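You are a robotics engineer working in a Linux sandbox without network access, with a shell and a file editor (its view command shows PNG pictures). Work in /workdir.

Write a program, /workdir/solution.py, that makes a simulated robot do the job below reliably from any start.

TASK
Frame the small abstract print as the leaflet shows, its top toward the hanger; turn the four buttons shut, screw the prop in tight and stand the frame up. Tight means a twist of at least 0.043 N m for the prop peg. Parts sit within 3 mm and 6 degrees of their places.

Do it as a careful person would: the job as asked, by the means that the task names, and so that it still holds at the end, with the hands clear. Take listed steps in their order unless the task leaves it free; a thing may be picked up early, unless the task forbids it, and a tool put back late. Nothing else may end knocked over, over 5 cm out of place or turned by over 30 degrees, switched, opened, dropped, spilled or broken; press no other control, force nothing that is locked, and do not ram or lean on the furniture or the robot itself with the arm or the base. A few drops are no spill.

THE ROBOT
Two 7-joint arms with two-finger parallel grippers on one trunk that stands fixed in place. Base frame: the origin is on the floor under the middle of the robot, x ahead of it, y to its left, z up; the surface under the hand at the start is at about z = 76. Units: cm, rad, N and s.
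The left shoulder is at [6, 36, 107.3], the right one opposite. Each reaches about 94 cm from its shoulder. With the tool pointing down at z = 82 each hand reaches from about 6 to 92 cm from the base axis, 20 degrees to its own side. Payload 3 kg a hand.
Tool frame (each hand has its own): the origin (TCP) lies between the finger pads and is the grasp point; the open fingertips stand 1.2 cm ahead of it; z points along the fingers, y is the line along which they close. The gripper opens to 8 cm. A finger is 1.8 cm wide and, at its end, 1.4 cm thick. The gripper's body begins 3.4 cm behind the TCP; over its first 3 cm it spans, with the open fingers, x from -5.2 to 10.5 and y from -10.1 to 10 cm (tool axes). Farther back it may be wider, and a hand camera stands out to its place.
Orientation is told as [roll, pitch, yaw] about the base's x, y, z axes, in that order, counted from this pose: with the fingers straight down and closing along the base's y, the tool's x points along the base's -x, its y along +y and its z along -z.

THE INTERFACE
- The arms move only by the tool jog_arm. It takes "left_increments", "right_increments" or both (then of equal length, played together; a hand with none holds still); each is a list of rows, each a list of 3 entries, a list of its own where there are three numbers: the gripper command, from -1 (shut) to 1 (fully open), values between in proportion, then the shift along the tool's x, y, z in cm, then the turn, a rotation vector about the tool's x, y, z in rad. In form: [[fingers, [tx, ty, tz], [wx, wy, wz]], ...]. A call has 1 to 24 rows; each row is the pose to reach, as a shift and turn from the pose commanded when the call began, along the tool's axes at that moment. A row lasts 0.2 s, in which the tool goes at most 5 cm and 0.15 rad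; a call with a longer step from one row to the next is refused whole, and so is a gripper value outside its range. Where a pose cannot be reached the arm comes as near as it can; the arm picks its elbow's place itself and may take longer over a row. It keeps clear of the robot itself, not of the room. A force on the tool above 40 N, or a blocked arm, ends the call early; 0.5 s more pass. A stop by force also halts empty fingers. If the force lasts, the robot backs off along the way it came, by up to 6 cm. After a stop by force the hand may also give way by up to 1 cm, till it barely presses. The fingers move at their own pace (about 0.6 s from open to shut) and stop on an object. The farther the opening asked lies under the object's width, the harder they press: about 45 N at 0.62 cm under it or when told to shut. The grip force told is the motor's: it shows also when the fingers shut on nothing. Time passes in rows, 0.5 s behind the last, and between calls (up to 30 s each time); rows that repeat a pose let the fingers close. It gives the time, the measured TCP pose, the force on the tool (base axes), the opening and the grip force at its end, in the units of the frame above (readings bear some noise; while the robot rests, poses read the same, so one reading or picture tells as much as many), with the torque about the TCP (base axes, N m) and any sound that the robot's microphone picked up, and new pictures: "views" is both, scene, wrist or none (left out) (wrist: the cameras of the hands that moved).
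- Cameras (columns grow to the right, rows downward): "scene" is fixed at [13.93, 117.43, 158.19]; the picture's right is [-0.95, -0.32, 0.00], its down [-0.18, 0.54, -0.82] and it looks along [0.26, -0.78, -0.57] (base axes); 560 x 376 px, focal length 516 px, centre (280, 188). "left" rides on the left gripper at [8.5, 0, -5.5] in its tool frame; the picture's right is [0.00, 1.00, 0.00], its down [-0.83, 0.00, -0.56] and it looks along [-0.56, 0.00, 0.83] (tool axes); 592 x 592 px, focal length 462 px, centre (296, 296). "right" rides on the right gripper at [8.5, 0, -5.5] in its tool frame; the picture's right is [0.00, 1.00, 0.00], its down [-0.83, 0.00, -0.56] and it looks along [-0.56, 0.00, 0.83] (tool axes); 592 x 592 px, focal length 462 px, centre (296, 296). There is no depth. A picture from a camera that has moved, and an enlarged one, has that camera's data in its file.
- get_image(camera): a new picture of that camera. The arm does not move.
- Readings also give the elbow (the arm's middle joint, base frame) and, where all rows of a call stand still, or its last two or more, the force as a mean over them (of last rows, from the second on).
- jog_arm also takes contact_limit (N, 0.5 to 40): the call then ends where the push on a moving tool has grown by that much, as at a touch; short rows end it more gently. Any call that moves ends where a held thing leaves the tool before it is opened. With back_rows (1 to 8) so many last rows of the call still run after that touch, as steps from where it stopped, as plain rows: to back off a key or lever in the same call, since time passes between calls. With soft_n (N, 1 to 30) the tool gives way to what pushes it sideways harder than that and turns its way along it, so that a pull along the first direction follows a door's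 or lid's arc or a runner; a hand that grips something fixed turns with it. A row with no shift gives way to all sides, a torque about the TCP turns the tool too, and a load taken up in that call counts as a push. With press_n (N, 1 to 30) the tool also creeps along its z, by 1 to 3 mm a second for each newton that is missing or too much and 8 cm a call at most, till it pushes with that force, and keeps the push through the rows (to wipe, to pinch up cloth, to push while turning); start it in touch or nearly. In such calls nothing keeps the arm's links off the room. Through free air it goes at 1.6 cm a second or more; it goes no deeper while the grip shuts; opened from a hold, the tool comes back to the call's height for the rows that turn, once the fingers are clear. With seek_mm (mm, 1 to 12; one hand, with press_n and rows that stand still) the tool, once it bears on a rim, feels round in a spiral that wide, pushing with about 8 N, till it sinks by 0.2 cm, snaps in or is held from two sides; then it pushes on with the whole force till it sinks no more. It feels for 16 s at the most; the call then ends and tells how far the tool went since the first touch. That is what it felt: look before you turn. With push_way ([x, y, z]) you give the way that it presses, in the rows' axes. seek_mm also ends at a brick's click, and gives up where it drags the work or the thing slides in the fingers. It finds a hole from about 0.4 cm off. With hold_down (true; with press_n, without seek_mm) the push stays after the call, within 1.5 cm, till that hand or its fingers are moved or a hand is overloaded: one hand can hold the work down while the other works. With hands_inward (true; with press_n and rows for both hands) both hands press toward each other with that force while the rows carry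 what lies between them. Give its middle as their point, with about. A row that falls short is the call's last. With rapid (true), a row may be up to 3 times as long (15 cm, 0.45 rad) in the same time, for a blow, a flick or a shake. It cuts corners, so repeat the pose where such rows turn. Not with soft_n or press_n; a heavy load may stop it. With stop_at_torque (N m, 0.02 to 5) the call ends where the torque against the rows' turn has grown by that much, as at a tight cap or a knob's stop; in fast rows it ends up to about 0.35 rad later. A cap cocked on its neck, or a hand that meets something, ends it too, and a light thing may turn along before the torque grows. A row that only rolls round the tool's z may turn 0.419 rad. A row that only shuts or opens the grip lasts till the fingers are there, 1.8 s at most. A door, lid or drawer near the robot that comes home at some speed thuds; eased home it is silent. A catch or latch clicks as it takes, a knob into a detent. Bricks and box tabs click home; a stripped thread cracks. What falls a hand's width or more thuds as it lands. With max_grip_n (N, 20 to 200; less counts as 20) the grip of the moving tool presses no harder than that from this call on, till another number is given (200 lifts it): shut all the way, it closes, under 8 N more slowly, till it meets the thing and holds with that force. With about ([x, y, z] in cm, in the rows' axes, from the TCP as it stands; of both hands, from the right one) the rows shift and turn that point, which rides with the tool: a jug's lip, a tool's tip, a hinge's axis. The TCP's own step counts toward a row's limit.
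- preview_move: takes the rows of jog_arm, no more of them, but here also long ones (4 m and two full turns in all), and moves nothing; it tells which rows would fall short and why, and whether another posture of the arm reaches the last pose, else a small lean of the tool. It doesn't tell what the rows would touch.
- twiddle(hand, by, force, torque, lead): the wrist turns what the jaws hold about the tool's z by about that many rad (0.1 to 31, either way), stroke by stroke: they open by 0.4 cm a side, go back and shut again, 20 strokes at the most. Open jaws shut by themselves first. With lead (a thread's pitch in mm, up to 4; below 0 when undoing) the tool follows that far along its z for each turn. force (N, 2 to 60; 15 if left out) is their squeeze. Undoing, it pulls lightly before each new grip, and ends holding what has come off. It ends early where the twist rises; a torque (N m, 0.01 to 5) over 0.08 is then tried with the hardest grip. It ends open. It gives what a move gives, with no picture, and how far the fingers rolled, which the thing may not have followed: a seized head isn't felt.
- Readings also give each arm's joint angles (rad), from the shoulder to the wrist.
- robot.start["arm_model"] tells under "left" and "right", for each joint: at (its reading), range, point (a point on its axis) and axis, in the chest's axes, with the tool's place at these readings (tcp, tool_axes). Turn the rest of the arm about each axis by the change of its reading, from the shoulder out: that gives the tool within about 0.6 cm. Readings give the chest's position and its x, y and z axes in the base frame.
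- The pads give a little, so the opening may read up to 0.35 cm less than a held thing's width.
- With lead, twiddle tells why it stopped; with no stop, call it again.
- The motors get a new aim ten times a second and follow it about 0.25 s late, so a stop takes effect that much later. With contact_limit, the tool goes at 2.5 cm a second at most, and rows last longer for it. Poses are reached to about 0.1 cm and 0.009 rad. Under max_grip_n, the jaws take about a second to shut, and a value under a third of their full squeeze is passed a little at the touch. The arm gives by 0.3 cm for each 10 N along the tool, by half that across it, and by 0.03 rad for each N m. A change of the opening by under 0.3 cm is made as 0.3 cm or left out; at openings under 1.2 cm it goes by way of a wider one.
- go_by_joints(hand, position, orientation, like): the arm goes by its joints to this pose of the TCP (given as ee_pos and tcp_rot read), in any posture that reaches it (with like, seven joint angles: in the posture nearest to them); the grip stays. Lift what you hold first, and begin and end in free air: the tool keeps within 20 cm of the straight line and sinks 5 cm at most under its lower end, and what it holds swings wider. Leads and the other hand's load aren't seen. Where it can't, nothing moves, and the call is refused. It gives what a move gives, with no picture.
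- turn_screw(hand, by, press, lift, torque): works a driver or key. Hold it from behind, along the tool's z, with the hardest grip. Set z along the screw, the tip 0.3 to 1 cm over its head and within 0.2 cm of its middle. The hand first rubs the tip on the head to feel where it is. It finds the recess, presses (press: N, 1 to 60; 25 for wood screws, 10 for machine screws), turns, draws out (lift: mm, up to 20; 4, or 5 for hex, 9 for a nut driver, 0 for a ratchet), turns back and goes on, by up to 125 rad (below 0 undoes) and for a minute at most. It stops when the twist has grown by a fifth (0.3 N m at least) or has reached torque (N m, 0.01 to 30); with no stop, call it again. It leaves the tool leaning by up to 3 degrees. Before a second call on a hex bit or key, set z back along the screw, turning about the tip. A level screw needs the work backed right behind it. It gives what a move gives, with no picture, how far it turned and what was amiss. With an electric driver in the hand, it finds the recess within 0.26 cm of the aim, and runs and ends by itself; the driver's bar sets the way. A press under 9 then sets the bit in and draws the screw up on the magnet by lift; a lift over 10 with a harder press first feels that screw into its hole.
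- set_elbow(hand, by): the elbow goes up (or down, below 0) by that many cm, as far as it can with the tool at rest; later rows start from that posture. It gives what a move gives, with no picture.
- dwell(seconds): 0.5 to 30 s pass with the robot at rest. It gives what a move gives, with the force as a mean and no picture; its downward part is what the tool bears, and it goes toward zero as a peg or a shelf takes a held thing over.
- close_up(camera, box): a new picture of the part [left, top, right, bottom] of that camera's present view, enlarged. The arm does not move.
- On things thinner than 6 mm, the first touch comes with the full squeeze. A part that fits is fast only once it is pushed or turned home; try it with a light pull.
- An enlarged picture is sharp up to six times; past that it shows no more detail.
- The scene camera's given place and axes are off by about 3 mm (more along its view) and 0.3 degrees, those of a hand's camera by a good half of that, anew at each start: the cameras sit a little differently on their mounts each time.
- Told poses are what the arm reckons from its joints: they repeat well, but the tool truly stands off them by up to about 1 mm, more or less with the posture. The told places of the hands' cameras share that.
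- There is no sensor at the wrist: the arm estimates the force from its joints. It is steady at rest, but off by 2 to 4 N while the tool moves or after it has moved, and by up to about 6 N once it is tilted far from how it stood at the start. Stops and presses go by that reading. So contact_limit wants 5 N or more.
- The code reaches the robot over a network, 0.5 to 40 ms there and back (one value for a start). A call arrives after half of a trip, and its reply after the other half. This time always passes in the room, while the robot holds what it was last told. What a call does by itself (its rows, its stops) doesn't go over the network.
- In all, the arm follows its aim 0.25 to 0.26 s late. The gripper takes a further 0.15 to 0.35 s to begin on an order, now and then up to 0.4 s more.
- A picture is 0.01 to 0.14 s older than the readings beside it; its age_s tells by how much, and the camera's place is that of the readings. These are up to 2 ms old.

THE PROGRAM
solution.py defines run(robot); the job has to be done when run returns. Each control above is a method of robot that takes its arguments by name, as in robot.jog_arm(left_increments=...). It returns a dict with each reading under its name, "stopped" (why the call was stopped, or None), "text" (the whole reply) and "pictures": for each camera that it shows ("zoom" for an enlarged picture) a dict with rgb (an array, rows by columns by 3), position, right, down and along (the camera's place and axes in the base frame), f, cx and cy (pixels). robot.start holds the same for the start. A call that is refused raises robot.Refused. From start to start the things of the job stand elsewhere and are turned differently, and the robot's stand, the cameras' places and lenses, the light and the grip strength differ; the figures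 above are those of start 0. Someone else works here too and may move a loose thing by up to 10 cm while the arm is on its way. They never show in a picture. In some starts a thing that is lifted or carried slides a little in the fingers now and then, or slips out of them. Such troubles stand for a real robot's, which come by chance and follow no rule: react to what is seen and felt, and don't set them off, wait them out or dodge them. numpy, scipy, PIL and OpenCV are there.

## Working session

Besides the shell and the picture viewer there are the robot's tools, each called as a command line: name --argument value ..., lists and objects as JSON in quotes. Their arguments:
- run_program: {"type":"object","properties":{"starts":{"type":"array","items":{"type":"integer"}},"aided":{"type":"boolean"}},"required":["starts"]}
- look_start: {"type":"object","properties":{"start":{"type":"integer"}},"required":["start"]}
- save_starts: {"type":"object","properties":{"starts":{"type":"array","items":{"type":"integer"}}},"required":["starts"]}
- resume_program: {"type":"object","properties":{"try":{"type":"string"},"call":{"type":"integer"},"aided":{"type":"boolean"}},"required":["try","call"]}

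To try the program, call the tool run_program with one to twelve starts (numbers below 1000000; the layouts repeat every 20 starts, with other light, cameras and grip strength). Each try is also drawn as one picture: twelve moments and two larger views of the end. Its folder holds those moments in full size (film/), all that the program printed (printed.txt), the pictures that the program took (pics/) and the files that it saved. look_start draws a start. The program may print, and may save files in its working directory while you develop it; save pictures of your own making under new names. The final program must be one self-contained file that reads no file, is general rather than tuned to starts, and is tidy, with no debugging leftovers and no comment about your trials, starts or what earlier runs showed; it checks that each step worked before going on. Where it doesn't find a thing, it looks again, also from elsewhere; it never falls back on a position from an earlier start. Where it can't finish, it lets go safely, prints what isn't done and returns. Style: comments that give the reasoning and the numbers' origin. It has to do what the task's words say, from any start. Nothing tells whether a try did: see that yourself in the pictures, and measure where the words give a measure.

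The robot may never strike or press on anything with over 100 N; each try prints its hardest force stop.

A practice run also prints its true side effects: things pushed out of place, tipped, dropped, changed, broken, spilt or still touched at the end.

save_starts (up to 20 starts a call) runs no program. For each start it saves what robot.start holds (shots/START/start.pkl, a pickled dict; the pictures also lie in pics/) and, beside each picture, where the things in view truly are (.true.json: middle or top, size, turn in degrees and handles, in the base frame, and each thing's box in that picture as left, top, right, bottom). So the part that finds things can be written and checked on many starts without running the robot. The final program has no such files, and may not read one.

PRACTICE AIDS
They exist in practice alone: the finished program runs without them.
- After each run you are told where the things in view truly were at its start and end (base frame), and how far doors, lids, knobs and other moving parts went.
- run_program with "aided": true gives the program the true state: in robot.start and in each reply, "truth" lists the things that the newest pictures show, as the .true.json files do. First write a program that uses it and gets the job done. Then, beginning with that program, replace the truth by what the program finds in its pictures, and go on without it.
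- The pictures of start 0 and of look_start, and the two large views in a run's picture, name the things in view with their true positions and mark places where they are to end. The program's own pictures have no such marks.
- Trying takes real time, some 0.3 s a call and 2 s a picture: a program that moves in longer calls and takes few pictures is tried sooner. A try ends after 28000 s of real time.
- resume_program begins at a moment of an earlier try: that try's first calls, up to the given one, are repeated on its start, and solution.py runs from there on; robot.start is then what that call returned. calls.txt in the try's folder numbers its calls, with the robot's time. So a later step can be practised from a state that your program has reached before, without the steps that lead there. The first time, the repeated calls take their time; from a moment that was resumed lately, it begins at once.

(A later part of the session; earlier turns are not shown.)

```bash
cd /workdir; sed -n 1,360p src/c_steps.py
```

```text
# ---------------------------------------------------------------- handling
LEDGE = -1.25         # the rebate's floor, from the frame's back
BOSS_TOP = LEDGE + 4 * THICK + BOSS_HEIGHT
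PINCH_PITCH = deg(57)
OVERLAP = 1.15        # so much of the 1.75 cm pad takes hold of a plate
CARRY_TILT = deg(42)  # a plate held by its faces keeps the wide gripper body clear of the table from here up
PEG_TOP = 8.6         # of the peg screwed home, over the frame's back
HANDOVER = deg(40)
CORNER = np.array([*FRAME, -FRAME_DEPTH])
STANDING = deg(108)
HARD, LIGHT = 200, 20
NEAREST = 37          # x at which a hand still passes in front of its own shoulder
BODY_CORNER = np.array([0, PLATE[1] + 9.5, 0])   # where the gripper's body comes lowest while it pinches a plate
BODY_ROOM = 3.2                                  # it is 2 cm to either side there


def tool_down(point, yaw):
    return Pose(point, turn(Z, yaw) @ DOWN)


def under_edge(edge, inward, pitch, opening, overlap, camera):
    """The tool pose, pitched down toward `inward`, whose lower pad bears on `edge` at `overlap` from its tip."""
    z = inward * math.cos(pitch) - Z * math.sin(pitch)
    x = np.cross(Z, inward)
    x *= np.sign(x @ camera)
    up = inward * math.sin(pitch) + Z * math.cos(pitch)
    return Pose(edge + up * opening / 2 + z * (overlap - TIP), np.array([x, np.cross(z, x), z]).T)


def slant_gap(slant):
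    """The opening at which one pad is on a plate's edge and the other's tip on its face."""
    return OVERLAP * math.tan(slant) + THICK / math.cos(slant)


def entering(frame, seat, tilt, gap, height):
    """A plate with its left side raised by tilt, its low edge `gap` from the rebate's right wall and `height` over seat."""
    return frame * Pose([0, gap - REBATE[1], seat + height], turn(X, tilt)) * Pose([0, PLATE[1], THICK])


def raised(foot, pitch, roll=0.0):
    """The frame with its bottom left corner on the table at foot, its right side raised by roll and its top by pitch."""
    heel = Z * FRAME_DEPTH * max(-math.cos(pitch), 0)    # past upright it stands on its back edge
    return foot * Pose(heel, turn(Y, pitch) @ turn(X, -roll)) * Pose(-CORNER)


def check_arrow(view, picture):
    """The dark arrow on the print's back has the barbs of its head 2.5 cm from the middle, toward the top."""
    top, bottom = (view.colour(picture, [x, 1.5, 0], [0.3, 0.3]).sum() for x in (-2.5, 2.5))
    if top > 0.8 * bottom:
        raise Trouble("the arrow on the print does not point to the hanger")


def flat(pose, z):
    return level(*pose.p[:2], z, pose.yaw)


class Job:
    def __init__(self, robot):
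        self.cell = Cell(robot)
        self.left, self.right = self.cell.left, self.cell.right
        self.frame = None      # as last seen
        self.places = {}       # the plates on their rails, as last seen
        self.laid = 0          # plates in the frame

    @property
    def seat(self):
        """The height, from the frame's back, on which the next plate comes to lie."""
        return LEDGE + self.laid * THICK

    # ------------------------------------------------------------ moving
    def go(self, hand, *goals, step=4.0):
        """Move through free air; a stop or a pose out of reach is trouble."""
        loaded = hand.loaded
        stopped = hand.move(*goals, step=step)
        if loaded and not hand.loaded:
            raise Lost(f"a part slipped out of the {hand.name} hand")
        if stopped:
            raise Trouble(f"the {hand.name} arm did not get to {goals[-1].p.round(1)}: {stopped}")
        if not close(hand.aim, hand.pose, 0.15, 0.012):   # free, it comes closer than that to its true aim
            hand.aim = hand.pose

    def home(self, hand):
        """Out to the side, where the other hand does not meet it, and short of the lamp."""
        return camera_pose([28, 50 * hand.side, 124], [46, 50 * hand.side, TABLE])

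    def unwind(self, hand):
        """Go back to the plain posture, elbow up, from which each joint has room to turn.

        The hand may swing 20 cm wide on the way, so the left one first leaves the side where the lamp hangs.
        """
        free = self.home(hand).shifted(Y * (-38 if hand is self.left else 14))
        hand.move(free)
        hand.swing(free, [-0.5 * (hand is self.left), -0.6, 0, 2.3, 0, 1.6, 0])

    def park(self, hand):
        if not close(hand.aim, self.home(hand), 0.01, 0.01):
            self.unwind(hand)
            hand.move(self.home(hand))

    def farthest(self, hand, y, radius):
        """The x at which a point at y lies that far from the hand's shoulder."""
        return 6 + math.sqrt(radius ** 2 - (y - 36 * hand.side) ** 2)

    def hand_for(self, *points):
        """The hand that has all the points nearest to the middle of its reach."""
        return min((self.left, self.right), key=lambda hand: max(abs(math.dist(p[:2], (6, 36 * hand.side)) - 52) for p in points))

    def other(self, hand):
        return self.right if hand is self.left else self.left

    def holds(self, hand, width):
        return width * 0.5 < hand.read("opening") < width + 0.25

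    # ------------------------------------------------------------ looking
    def picture(self, hand):
        return View(self.cell.call("get_image", camera=hand.name)["pictures"][hand.name], hand.mount_error)

    def look(self, hand, eye, target, down=X):
        hand.move(camera_pose(eye, target, down))
        return self.picture(hand)

    def look_down(self, hand, part, aside=(0, 0)):
        """A picture from 34 cm over the part, or from as near to there as the arm reaches well."""
        return self.look(hand, [np.clip(part.p[0] - 2 + aside[0], 28, 52), part.p[1] + aside[1], TABLE + 37], part.p)

    def find(self, hand, part, guess, reach):
        """Search for the part from high up, from one viewpoint after another."""
        hand.asked = 8
        for dx, dy in ((0, 0), (-12, 0), (12, 0), (0, -12), (0, 12)):
            target = guess.p + [dx, dy, 0]
            view = self.look(hand, [np.clip(target[0] - 20, 26, 45), target[1], TABLE + 52], target)
            pose, hits = fit_loosely(view, part.edges, search(view, part, guess, reach))
            if sound(hits) and hits.min() > 0.5:
                return flat(pose, guess.p[2])
        raise Trouble(f"the {part.name} is nowhere to be seen")

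    def measure(self, hand, part, guess, look):
        """The part's exact pose in a picture that look(guess) takes; if it has gone from there, it is sought first."""
        for _ in range(3):
            view = look(guess)
            pose, hits = fit(view, part.edges, guess)
            if sound(hits):
                return pose, view
            other = self.other(hand)
            if other.asked > 0:
                self.park(other)
            guess = self.find(hand, part, guess, 12)
        raise Trouble(f"the {part.name} does not show clearly")

    def measure_plate(self, hand, part, aside=(0, 0)):
        self.places[part.name], view = self.measure(hand, part, self.places[part.name], lambda at: self.look_down(hand, at, aside))
        return self.places[part.name], view

    def measure_frame(self, hand, look):
        frame, view = self.measure(hand, THE_FRAME if self.laid < 4 else THE_FULL_FRAME, self.frame, look)
        self.frame = frame if abs(wrap(frame.yaw - self.frame.yaw)) < math.pi / 2 else frame * in_plane(0, 0, math.pi)
        return view

    def inspect_frame(self, hand):
        return self.measure_frame(hand, lambda frame: self.look_down(hand, frame))

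    def watch_frame(self, hand):
        """Measure the frame from the hand's own side, where it can stay while the other hand works."""
        def look(frame):
            aside = frame.R[:, 1] * hand.side
            eye = frame.p + aside * 18 + Z * 33
            return self.look(hand, [min(eye[0], 62), *eye[1:]], frame.p + Z * 4, aside)
        return self.measure_frame(hand, look)

    def calibrate(self, hand):
        """Find how the hand's camera sits on its mount, by looking at the frame from all round."""
        self.frame = self.find(hand, THE_FRAME, self.frame, 12)
        views = [self.look_down(hand, self.frame)]
        for yaw in (80, 0, -80)[::hand.side]:
            way = turn(Z, deg(yaw)) @ X
            views.append(self.look(hand, self.frame.p - way * 17 + Z * 31, self.frame.p, way))
        hand.mount_error, self.frame = calibrate(views, self.frame)
        self.park(hand)

    # ------------------------------------------------------------ the frame
    def survey(self):
        """The frame lies between two boards: pane and mount on its left, print, backing and peg on its right."""
        self.park(self.right)
        self.park(self.left)
        self.frame = self.find(self.left, THE_FRAME, level(52, 10, TABLE + FRAME_DEPTH, 0), 28)
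        self.park(self.left)
        x, y = self.frame.p[:2]
        picture = self.find(self.right, THE_PRINT, level(x - 7, y - 21, ON_RAILS, 0), 14)
        self.park(self.right)
        mount = self.find(self.left, THE_MOUNT, level(picture.p[0], y + 19, ON_RAILS, 0), 12)
        self.park(self.left)
        # On each board the two plates lie 16 cm apart.
        self.places = {THE_PANE.name: mount * in_plane(0, 16, 0), THE_MOUNT.name: mount,
                       THE_PRINT.name: picture, THE_BACKING.name: picture * in_plane(0, -16, 0)}
        self.bench = np.array([picture.p[0], (picture.p[1] + mount.p[1]) / 2])
        self.calibrate(self.right)
        self.calibrate(self.left)

    def place_frame(self):
        """Lay the frame between the boards, hanger toward the robot, far enough back to leave room to pinch the print."""
        hand, corner = self.left, self.places[THE_PRINT.name](BODY_CORNER)
        goal = level(corner[0] + FRAME[0] + BODY_ROOM - 1.2, self.bench[1], TABLE + FRAME_DEPTH, 0)
        for _ in range(4):
            view = self.inspect_frame(hand)
            top, bottom = (view.coolness(self.frame, [end * (FRAME[0] + REBATE[0]) / 2, 0, 0], [0.25, 1.5]) for end in (-1, 1))
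            if bottom < top:    # the hanger is brass
                self.frame = self.frame * in_plane(0, 0, math.pi)
            if close(self.frame, goal, 1.0, deg(4)):
                return
            self.move_frame(hand, goal)
        raise Trouble("the frame could not be laid in place")

    def move_frame(self, hand, goal):
        """Carry the frame by its near rail. To turn round it has to rise over the boards' rails."""
        end = min((-1, 1), key=lambda s: self.frame([s, 0, 0])[0])
        half_turn = end == 1
        rail = self.frame([end * (FRAME[0] + REBATE[0]) / 2, 0, self.seat + 0.2 + TIP])
        grip = tool_down(rail, wrap(self.frame.yaw, math.pi) + hand.side * math.pi / 2 * (1 if half_turn else -1))
        hand.asked = 3.0
        self.go(hand, grip.shifted(Z * 8), grip.shifted(Z * 2))
        if not hand.move(grip, step=0.4, contact_limit=12):
            hand.jaws(0, max_grip_n=HARD)
        if self.holds(hand, FRAME[0] - REBATE[0]):
            held, start = self.frame.inv() * grip, self.frame.shifted(Z * (4.5 if half_turn else 0.3))
            angle = wrap(goal.yaw - self.frame.yaw + math.pi / 2 * half_turn) - math.pi / 2 * half_turn
            steps = np.linspace(0, 1, 31 if half_turn else 11)
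            if not (hand.move(start * held, step=1.5)
                    or hand.follow([start.turned(Z, angle * s, start.p).shifted((goal.p - self.frame.p) * s) * held for s in steps])):
                hand.move(goal * held, step=0.6)
            self.frame = flat(hand.pose * held.inv(), goal.p[2])
        hand.jaws(3)
        self.go(hand, hand.aim.shifted(Z * 10))

    def pull_frame(self):
        """Draw the frame forward, with the fingertips behind its near rail, to where it will have room to stand."""
        x, y = self.bench
        within_reach = self.farthest(self.right, y, 76) - BOSS   # the right hand brings backing and peg
        goal = max(min(x, within_reach), x - 7, 35)
        for _ in range(3):
            if self.frame.p[0] < goal + 1.5:
                return
            hook = tool_down(self.frame([1.3 - REBATE[0], 0, self.seat + TIP]), self.frame.yaw)
            way = X * (goal - self.frame.p[0])
            hand = self.hand_for(hook.p, hook.p + way)
            self.park(self.other(hand))
            hand.asked = 8
            self.go(hand, hook.shifted(Z * 8), hook.shifted(Z))
            hand.move(hook.shifted(-Z * 0.1), step=0.3)
            hand.move(hand.aim.shifted(way - X * 0.4), step=1)
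            self.go(hand, hand.aim.shifted(X * 0.2 + Z * 10))
            self.frame = self.frame.shifted(way)
            self.inspect_frame(hand)
        raise Trouble("the frame could not be drawn forward")

    # ------------------------------------------------------------ the plates
    def pinch_up(self, hand, plate, along, camera):
        """Close on the plate's left edge from aslant, one pad under it, and raise that edge till the pads lie flat."""
        inward = -plate.R[:, 1]
        edge = plate([along, PLATE[1], -THICK])
        up = inward * math.sin(PINCH_PITCH) + Z * math.cos(PINCH_PITCH)
        hand.asked = slant_gap(PINCH_PITCH) + 0.7
        # The upper tip lands 1 mm before the lower pad, which alone would shove the plate away.
        start = under_edge(edge - up * 0.45, inward, PINCH_PITCH, hand.asked, OVERLAP, camera)
        back = -start.R[:, 2]
        if camera @ X > 0:
            # The wrist has the room to turn half round only clockwise, and to turn back only with joint 5 near zero.
            self.go(hand, tool_down(start.p + Z * 18, -math.pi / 2))
            hand.swing(start.shifted(back * 3 + Z * 8), [-0.2, 0.7, 0.9, 2.6, 0, -0.1, -2.6])
        self.go(hand, start.shifted(back * 3 + Z * 8), start.shifted(back * 3))
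        hand.follow([start.shifted(back * d) for d in (2, 1.2, 0.6, 0.2, 0)])
        hand.jaws(0, max_grip_n=HARD)
        if hand.read("opening") < slant_gap(PINCH_PITCH) / 2:
            return False
        radius = PLATE[1] + 5    # to the far ends of the rails

        def rolled(s):
            tilt, pitch = CARRY_TILT * s, PINCH_PITCH + (CARRY_TILT - PINCH_PITCH) * s
            at = edge + radius * (Z * math.sin(tilt) + inward * (1 - math.cos(tilt)))
            return under_edge(at, inward, pitch, slant_gap(pitch - tilt), OVERLAP, camera)
        # Slowest at first, where the wedge is steep and the fingers have far to follow.
        hand.follow([rolled(s) for s in np.linspace(0, 1, 37)[1:] ** 1.3])
        hand.move(hand.aim.shifted(Z * 5), step=1.5)
        return self.holds(hand, THICK)

    def turn_over(self, hand):
        """Roll the plate half round. With the fingers pointing down the wrist has the room for that."""
        x, y = hand.aim.p[:2]
        over = turn(hand.aim.R[:, 2], math.pi) @ hand.aim.R
        self.go(hand, tool_down([x, y, TABLE + 26], -math.pi / 2))
        self.unwind(hand)
        self.go(hand, Pose([max(x, NEAREST + 3), self.frame.p[1] + 10, TABLE + 30], over))

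    def in_hand(self, hand, model, held):
        """How the plate lies in the hand, as the other hand sees it. The pads keep it in its plane."""
        watcher = self.other(hand)
        for _ in range(3):
            view, found = self.picture(watcher), []
            for reach in (0.8, 2):
                plate, hits = fit(view, model, hand.pose * held, reach, deg(5) * reach, np.array([5, 5, 0.1, 0.01, 0.01, 1]))
                # The gripper hides up to half of a plate, and the pane shows only against the table. A piece of
                # an end and a long side place it. Had it slid farther than the pads are long, it would be gone.
                end, side = hits.reshape(2, 2).max(1)
                if end >= 0.3 and side >= 0.5 and np.linalg.norm((plate * held.inv()).p - hand.pose.p) < 1.5:
                    found.append((hits.mean() - 0.1 * reach, hand.pose.inv() * plate))
            if found:
                return max(found, key=lambda candidate: candidate[0])[1], view
            watcher.move(watcher.aim.shifted([3, 2 * watcher.side, 0]))
        raise Trouble("the plate does not show in the hand")

    def line_up(self, hand, model, place, held):
        """Bring the plate to the place, well within its 1 mm of play lengthwise.

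        The arm sticks on tiny moves, so it corrects by coming anew from above; and the plate may slide between
        the pads at any time, so each round ends with a look. Returns how the plate rides on the aim, and that look.
        """
        bias = in_plane(0, 0, 0)
        for _ in range(6):
            aim = place * bias * held.inv()
            self.go(hand, aim.shifted(Z * 1.5), aim, aim, step=1)
            lag = place.inv() * hand.pose * held
            bias = in_plane(-0.6 * lag.p[0], 0, -0.6 * lag.yaw) * bias
            held, view = self.in_hand(hand, model, held)
            miss = place.inv() * hand.pose * held
            if abs(miss.p[0]) < 0.045 and abs(miss.yaw) < deg(0.35) and np.linalg.norm(miss.p[1:]) < 0.25:
                break
        return hand.aim.inv() * place * Pose([0, *miss.p[1:]]), view

    def offer_up(self, hand, model, tilt, held, check=None):
        """Carry the tilted plate to 5 mm over the frame's back, under the other hand's eye. Returns how it rides on the aim."""
        start = hand.aim
        for _ in range(3):
            self.watch_frame(self.other(hand))
            high = entering(self.frame, self.seat, tilt, 0.5, 6) * held.inv()
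            between = Pose([max(start.p[0], NEAREST), high.p[1], max(high.p[2], start.p[2])], high.R)
            self.go(hand, between, high)
            held, view = self.in_hand(hand, model, held)
            if check:
                check(view, hand.pose * held)
            if still_there(view, self.frame):
                riding, view = self.line_up(hand, model, entering(self.frame, self.seat, tilt, 0.45, 0.5 - self.seat), held)
                if still_there(view, self.frame):
                    return riding
            self.go(hand, high, between, start)
        raise Trouble("the frame does not stay in its place")

    def lay_in(self, model, along, check=None):
        """Set the pinched plate's low edge in the rebate, let it down on the lower finger, and draw that out."""
        hand, seat, tilted = self.left, self.seat, Pose([0, 0, 0], turn(X, CARRY_TILT))
        held = under_edge(tilted([along, PLATE[1], -THICK]), -Y, CARRY_TILT, THICK, OVERLAP, -X).inv() * tilted
        held = self.offer_up(hand, model, CARRY_TILT, held, check)
        inward = -self.frame.R[:, 1]
        hand.move(*[entering(self.frame, seat, CARRY_TILT, gap, 0.1) * held.inv() for gap in (0.45, 0.2)], step=0.3)
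        along = self.frame.inv()(hand.aim.p)[0]
        overlap = TIP - held([0, PLATE[1], -THICK])[2]

        def lowered(tilt, pitch, opening, overlap):
            edge = entering(self.frame, seat, tilt, THICK * math.sin(tilt), 0)([along, PLATE[1], -THICK])
            return under_edge(edge, inward, pitch, opening, overlap, -X)
```

```bash
cd /workdir; sed -n 361,700p src/c_steps.py
```

```text
        hand.jaws(1.5)
        end_pitch, end_overlap = deg(70), 0.7
        end_tilt = math.asin((0.25 + 1.35 * math.cos(end_pitch) + end_overlap * math.sin(end_pitch) - seat) / (2 * PLATE[1]))
        stages = np.linspace([deg(39), CARRY_TILT, 1.5, overlap], [end_tilt, end_pitch, 9.5, end_overlap], 17)[1:]
        stages[:, 2] = np.minimum(stages[:, 2], 5.5)
        hand.follow([lowered(*stage) for stage in stages], stages[:, 2])
        hand.move(hand.aim.shifted(-inward * 1.0), step=0.15)
        self.go(hand, hand.aim.shifted(Z * 4))

    def feel(self, hand, x):
        """How far over its seat the top plate lies at x, felt with the open fingertips near its two sides."""
        seat = self.seat
        touch = tool_down(self.frame([x, 0, seat + TIP]), self.frame.yaw)
        hand.asked = 7.6
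        self.go(hand, Pose([*hand.aim.p[:2], touch.p[2] + 2.5 - seat], hand.aim.R), touch.shifted(Z * (2 - seat)), touch.shifted(Z * (0.6 - seat)))
        hand.follow([touch.shifted(Z * z) for z in np.r_[np.arange(0.5 - seat, 0.2, -0.1), np.arange(0.2, -0.11, -0.05)]], contact_limit=6)
        return hand.pose.p[2] - touch.p[2]

    def settle(self, hand, part):
        """Check that the plate lies flat on its seat; one that has caught on the rim is rubbed in."""
        self.laid += 1
        for _ in range(3):
            for x in (min(4.5, self.farthest(hand, self.frame.p[1], 78) - self.frame.p[0]), -4.5):
                if self.feel(hand, x) > 0.18:
                    break
            else:
                self.go(hand, hand.aim.shifted(Z * 10))
                return
            here = hand.aim
            hand.move(*[here.shifted(self.frame.R @ [dx, dy, 0]) for dx, dy in ((0, -0.3), (-0.4, -0.3), (0.4, -0.3), (0, 0.2))], step=0.15, press_n=5)
        raise Trouble(f"the {part.name} does not lie flat in the frame")

    def pick_by_edge(self, part, aside, camera):
        """Pinch the plate at its middle, or as far short of it as keeps the gripper's body off the frame. Returns where."""
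        hand = self.left
        for _ in range(3):
            self.unwind(hand)
            plate, _ = self.measure_plate(hand, part, aside)
            x, y, _ = self.frame.inv()(plate(BODY_CORNER))
            along = np.clip(-FRAME[0] - BODY_ROOM - x, -3, 0) if abs(y) < FRAME[1] + 8 else 0
            if self.pinch_up(hand, plate, along, camera):
                return along
            hand.jaws(3)
            self.go(hand, hand.aim.shifted(-hand.aim.R[:, 2] * 3))
            self.go(hand, tool_down(hand.aim.p + Z * 10, -math.pi / 2 * (camera @ X > 0)))
        raise Trouble(f"the {part.name} could not be picked up")

    def put_pane(self):
        along = self.pick_by_edge(THE_PANE, (-12, -12), -X)
        self.lay_in(cool_edges, along)
        self.settle(self.left, THE_PANE)

    def put_mount(self):
        """The mount is held across its border, one finger through the window."""
        hand, seat, tilt = self.left, self.seat, deg(9)
        self.unwind(hand)
        for _ in range(3):
            mount, _ = self.measure_plate(hand, THE_MOUNT)
            # Close before the shoulder the elbow cannot fold enough, so there the wrist is kept farther out.
            near = np.interp(mount.p[0], [31, 39], [1, 0])
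            grip = mount * Pose([2.7 * near, (PLATE[1] + WINDOW[1]) / 2, TIP - THICK - 0.25 + 0.17 * near], turn(Y, deg(12) * near) @ DOWN)
            hand.asked = 3.2
            self.go(hand, grip.shifted(Z * 8), grip.shifted(Z * 1.5))
            if not hand.move(grip, step=0.4, contact_limit=8):
                hand.jaws(0, max_grip_n=LIGHT)
            hand.move(grip.shifted(Z * 6), step=1.5)
            if self.holds(hand, PLATE[1] - WINDOW[1]):
                break
        else:
            raise Trouble("the window mount could not be picked up")
        held = self.offer_up(hand, mount_edges, tilt, grip.inv() * mount)
        low = math.asin((0.45 - seat) / (2 * PLATE[1]))
        hand.move(*[entering(self.frame, seat, *at) * held.inv() for at in ((tilt, 0.4, 0.1), (tilt, 0.05, 0.1), (low, 0, 0.05))], step=0.25)
        hand.jaws(3.2)
        self.go(hand, hand.aim.shifted(Z * 3))
        self.settle(hand, THE_MOUNT)

    def put_print(self):
        """The print lies face up with its top away from the robot: a half roll brings it face down, top to the hanger."""
        self.park(self.right)
        hand = self.left
        along = self.pick_by_edge(THE_PRINT, (0, 8), X)
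        self.turn_over(hand)
        self.lay_in(plain_edges, -along, check_arrow)
        self.settle(hand, THE_PRINT)

    def put_backing(self):
        """The backing is held by its boss."""
        hand, seat, tilt = self.right, self.seat, deg(5)
        self.park(self.left)
        self.watch_frame(hand)
        self.pull_frame()
        self.park(self.left)
        for _ in range(3):
            backing, view = self.measure_plate(hand, THE_BACKING)
            grip = tool_down(backing([BOSS, 0, TIP + 0.25]), backing.yaw)
            hand.asked = 4
            self.go(hand, grip.shifted(Z * 9), grip.shifted(Z * 1.5))
            if not hand.move(grip, step=0.4, contact_limit=8):
                hand.jaws(0, max_grip_n=HARD)
            hand.move(grip.shifted(Z * 5), step=1.5)
            if self.holds(hand, 2 * BOSS_RADIUS):
                break
        else:
            raise Trouble("the backing could not be picked up")
        held = self.offer_up(hand, backing_edges, tilt, grip.inv() * backing)
        stages = (tilt, 0.4, 0), (tilt, -0.05, 0), (tilt, 0.05, 0), (0, 0.05, -0.1)
        hand.move(*[entering(self.frame, seat, *at) * held.inv() for at in stages], step=0.2)
        hand.jaws(4)
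        self.go(hand, hand.aim.shifted(Z * 3))
        self.settle(hand, THE_BACKING)

    # ------------------------------------------------------------ buttons, peg, standing up
    def turn_buttons(self):
        buttons = [np.array([5.25 * end, 7.2 * side, 0]) for side in (-1, 1) for end in (1, -1)]
        hand = self.hand_for(*self.frame(buttons))
        self.park(self.right)
        self.park(self.left)
        self.inspect_frame(hand)
        for button in buttons:
            angle = 0.0
            for _ in range(3):
                yaw = self.turn_button(hand, button, angle)
                self.inspect_frame(hand)
                angle = angle if yaw is None else wrap(yaw - self.frame.yaw)
                if angle > deg(84):
                    break
            else:
                raise Trouble("a button could not be turned shut")
        self.park(hand)

    def turn_button(self, hand, button, angle):
        """Turn the button by its tab from angle to square across the rail. Returns the tab's heading, if it was held."""
        pivot, yaw = self.frame(button), self.frame.yaw + angle
        back = -math.pi if hand is self.left else 0    # the left wrist has little room anticlockwise
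        grip = tool_down(pivot - turn(Z, yaw) @ X * 1.3 * np.sign(button[1]) + Z * (0.55 + TIP), yaw + back)
        between = tool_down(grip.p + Z * 12, yaw + back / 2)
        hand.asked = 2.0
        self.go(hand, between, grip.shifted(Z * 4), grip.shifted(Z * 1.2))
        if not hand.move(grip, step=0.4, contact_limit=10):
            hand.jaws(0, max_grip_n=HARD)
        heading = None
        if self.holds(hand, 0.3):
            # The button is stiff enough to swing the frame, so the frame is pressed on the table through it.
            # It still gives by about 2 degrees.
            hand.follow([grip] * 4 + [grip.turned(Z, a, pivot) for a in np.linspace(0, deg(92) - angle, 14)], press_n=18)
            hand.aim = hand.pose
            heading = Pose(pivot, hand.pose.R @ DOWN).yaw - back
        # The arm has given 7 mm under the push; that is taken back before the fingers open.
        hand.follow([hand.aim.shifted(Z * 0.7)] * 4, [hand.asked] * 3 + [2.0])
        self.go(hand, hand.aim.shifted(Z * 4), between)
        return heading

    def pick_peg(self, hand):
        """Take the peg by its top. The jaws centre it one way, so the camera looks along the other."""
        foot = np.array([*self.places[THE_BACKING.name]([12.8, 8, 0])[:2], TABLE + 0.6])
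        hand.asked = 8
        for reach, way in ((3, 1), (12, 2), (3, 1), (12, 2.5), (3, 1)):
            peg, share = find_peg(self.look(hand, foot + [0, -11 * way, PEG_LENGTH + 14 * way], foot + Z * 5, Y), foot, reach)
            if share < 0.8:
                continue
            foot[:2] = peg.p[:2]
            if way > 1:
                continue
            grip = Pose(peg(Z * (PEG_LENGTH - 1)), turn(Y, math.asin(peg.R[0, 2])) @ DOWN)
            up = -grip.R[:, 2]
            hand.asked = 4
            self.go(hand, grip.shifted(up * 6), grip.shifted(up * 2.5))
            if not hand.move(grip, step=0.5, contact_limit=8):
                hand.jaws(0, max_grip_n=HARD)
            hand.follow([grip.shifted(up * d) for d in (0.25, 0.5, 0.75, 1, 2, 3, 4, 5, 6, 7)])
            if self.holds(hand, 2 * PEG_RADIUS):
                return Pose(Z * (PEG_LENGTH - 1), DOWN)
            hand.asked = 8
        raise Trouble("the peg could not be picked up")

    def peg_miss(self, held):
        """The way from the peg's tip to the hole. Each camera sees both, and gives the part of it across its view."""
        boss, rows, sizes = Pose(self.frame([BOSS, 0, BOSS_TOP])), [], []
        for hand in (self.left, self.right):
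            view = self.picture(hand)
            hole, rim = fit(view, boss_edges, boss, 0.6, 0, FLAT * [1, 1, 1, 1, 1, 1e-5])
            peg, shank = fit(view, shank_edges, self.right.pose * held, 0.6, 0, np.array([0.2, 0.2, 1e-3, 0.03, 0.03, 1e-5]))
            if rim.mean() < 0.5 or shank.mean() < 0.5:
                raise Trouble("the peg and the boss do not show clearly")
            rows.append(unit(np.cross(Z, view.camera.p - hole.p))[:2])
            sizes.append(rows[-1] @ (hole.p - peg.p)[:2])
        return np.r_[np.linalg.solve(rows, sizes), 0]

    def screw_in_peg(self):
        hand = self.right
        held = self.pick_peg(hand)
        self.watch_frame(self.left)
        # Turned by 15 degrees, the gripper's wide body does not hide the peg from the left camera.
        over = Pose(self.frame([BOSS, 0, BOSS_HEIGHT + 1.2]), turn(Z, -deg(15))) * held.inv()
        self.go(hand, Pose([*over.p[:2], hand.aim.p[2]], over.R))
        for allowed in np.linspace(0.06, 0.15, 8):
            self.go(hand, over.shifted(Z * 1.5), over, over, step=1)
            miss = self.peg_miss(held)
            if np.linalg.norm(miss) < allowed:
                self.go(hand, over.shifted(-Z * 1.0), step=0.3)
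                hand.follow([hand.aim] * 8, press_n=7)
                hand.aim = hand.pose
                miss = self.peg_miss(held)
                # In the hole's mouth the tip stands 2 mm under the boss's top.
                if np.linalg.norm(miss) < 0.25 and self.frame.inv()((hand.pose * held).p)[2] < BOSS_TOP - 0.08:
                    break
            over = over.shifted(miss * 0.8)
        else:
            raise Trouble("the peg did not find its hole")
        # The thread has a pitch of 1 mm and about four turns. 0.065 N m is half as much again as is asked.
        rolled = []
        for _ in range(5):
            reply = self.cell.call("twiddle", hand=hand.name, by=16, force=20, torque=0.065, lead=1.0)
            hand.aim, hand.asked = hand.pose, hand.read("opening")
            rolled.append(reply["fingers rolled"])
            if reply["stopped"] and rolled[-1] < 0.5:
                break
        else:
            raise Trouble("the peg did not come tight")
        hand.jaws(4)
        self.go(hand, hand.aim.shifted(Z * 8), step=2)
        self.park(hand)

    def tip_up(self):
        """Roll the frame onto its left rail by the peg, till the right hand can take the other rail by its faces.

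        Sideways, because the pads then lie square to the load and nothing twists the peg. Returns the frame's
        pose and the right hand's grip on it, or None with the frame laid down again.
        """
        left, right = self.left, self.right
        self.watch_frame(left)
        self.park(left)
        # Aimed 1 mm low, the left rail keeps to the table all along.
        foot = level(*self.frame(CORNER)[:2], TABLE, self.frame.yaw)
        on_peg = Pose([BOSS, 0, PEG_TOP - 2.6], DOWN)
        grip = self.frame * on_peg
        left.asked = 4
        self.go(left, grip.shifted(Z * 12), grip.shifted(Z * 4))
        if not left.move(grip, step=0.5, contact_limit=8):
            left.jaws(0, max_grip_n=HARD)
        if self.holds(left, 2 * PEG_RADIUS):
            arc = [raised(foot.shifted(-Z * 0.1 * s), 0, HANDOVER * s) * on_peg for s in np.linspace(0, 1, 17)]
            taken = not left.follow(arc[1:]) and self.take_rail(foot, on_peg)
            if taken:
                return taken
            self.park(right)
            left.follow(arc[::-1])
        left.jaws(4)
        self.go(left, left.aim.shifted(Z * 12))
        return None

    def take_rail(self, foot, on_peg):
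        """Held near its top right corner, the frame has its weight right between the hand and its foot."""
        right = self.right
        on_rail = Pose([2 - FRAME[0], 0.6 - FRAME[1], -FRAME_DEPTH / 2], np.array([-X, Z, Y]).T)
        grip = raised(foot, 0, HANDOVER) * on_rail
        back = -grip.R[:, 2]
        right.asked = 8
        self.go(right, grip.shifted(back * 10 + Z * 8 + X * max(40 - grip.p[0], 0)), grip.shifted(back * 7))
        # The peg gives a little between the pads, so the frame lags behind the hand.
        lags = [Pose(on_peg.p, turn(X, lag)) * Pose(-on_peg.p) for lag in np.radians(np.arange(-3, 10, 0.5))]
        tilted, share = best_supported(self.picture(right), flank_edges, [self.left.pose * on_peg.inv() * lag for lag in lags])
        if share < 0.3:
            return None
        grip = tilted * on_rail
        self.go(right, grip.shifted(back * 3))
        if not right.move(grip, step=0.5, contact_limit=10):
            right.jaws(0, max_grip_n=HARD)
        if self.holds(right, FRAME_DEPTH):
            return tilted, on_rail
        right.jaws(8)
        self.go(right, grip.shifted(back * 7))
        return None

    def set_upright(self, tilted, on_rail):
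        """Swing the frame up on its bottom left corner till it leans on the peg. Returns whether it stands."""
        left, right = self.left, self.right
        left.jaws(4)
        self.go(left, left.aim.shifted(-left.aim.R[:, 2] * 5))
        left.move(left.aim.shifted([-4, 6, 12]))
        self.park(left)
        x, y = tilted(CORNER)[:2]
        roll = math.acos(tilted.R[2, 2])
        # The peg has to end short of the leaflet, and the wrist, 7 cm beyond the foot and 36 to its right, within reach.
        end = min(x, self.bench[0] + 10, self.farthest(right, y - 36, 73) - 7)
        right.follow([raised(level(x + (end - x) * s, y, TABLE + 0.2 * s, tilted.yaw * (1 - s)), STANDING * s, roll * max(1 - 1.8 * s, 0)) * on_rail
                      for s in np.linspace(0, 1, 37)])
        right.move(right.aim.shifted(-Z * 0.2), step=0.1)
        right.follow([right.aim] * 3, [2.6, 3.2, 8])
        self.go(right, right.aim.shifted(-right.aim.R[:, 2] * 8), step=1.5)
        stands = [raised(level(end + d, y, TABLE, 0), STANDING + deg(1)) for d in np.arange(-1.5, 1.6, 0.15)]
        share = best_supported(self.picture(right), flank_edges, stands)[1]
        self.go(right, right.aim.shifted(Z * 10 - Y * 5))
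        self.park(right)
        return share > 0.3

    def stand_up(self):
        for _ in range(4):
            taken = self.tip_up()
            if taken and self.set_upright(*taken):
                return
        raise Trouble("the frame could not be stood up")

    def let_go(self):
        """Set down whatever a hand holds, right where it is, and take the hands away."""
        for hand in (self.right, self.left):
            hand.aim = hand.pose
            if hand.loaded:
                hand.move(hand.aim.shifted(Z * (TABLE + 2 - hand.aim.p[2])), step=0.25, contact_limit=5)
                hand.jaws(hand.read("opening") + 1.5)
            hand.move(hand.aim.shifted(Z * max(TABLE + 30 - hand.aim.p[2], 0)), step=2)
            self.park(hand)


def run(robot):
    job = Job(robot)
    steps = [("finding the parts", job.survey), ("laying the frame ready", job.place_frame), ("the pane", job.put_pane),
             ("the window mount", job.put_mount), ("the print", job.put_print), ("the backing", job.put_backing),
             ("the buttons", job.turn_buttons), ("the peg", job.screw_in_peg), ("standing the frame up", job.stand_up)]
    slips = 0
    while steps:
        try:
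            steps[0][1]()
            steps.pop(0)
        except (Trouble, robot.Refused) as trouble:
            job.let_go()
            slips += 1
            # After a slip the step begins anew, by looking for its part.
            if not isinstance(trouble, Lost) or slips > 3:
                print(f"Stopped: {trouble}. Not done: {', '.join(name for name, _ in steps)}.")
                return
    print("The print is framed and the frame stands.")
```

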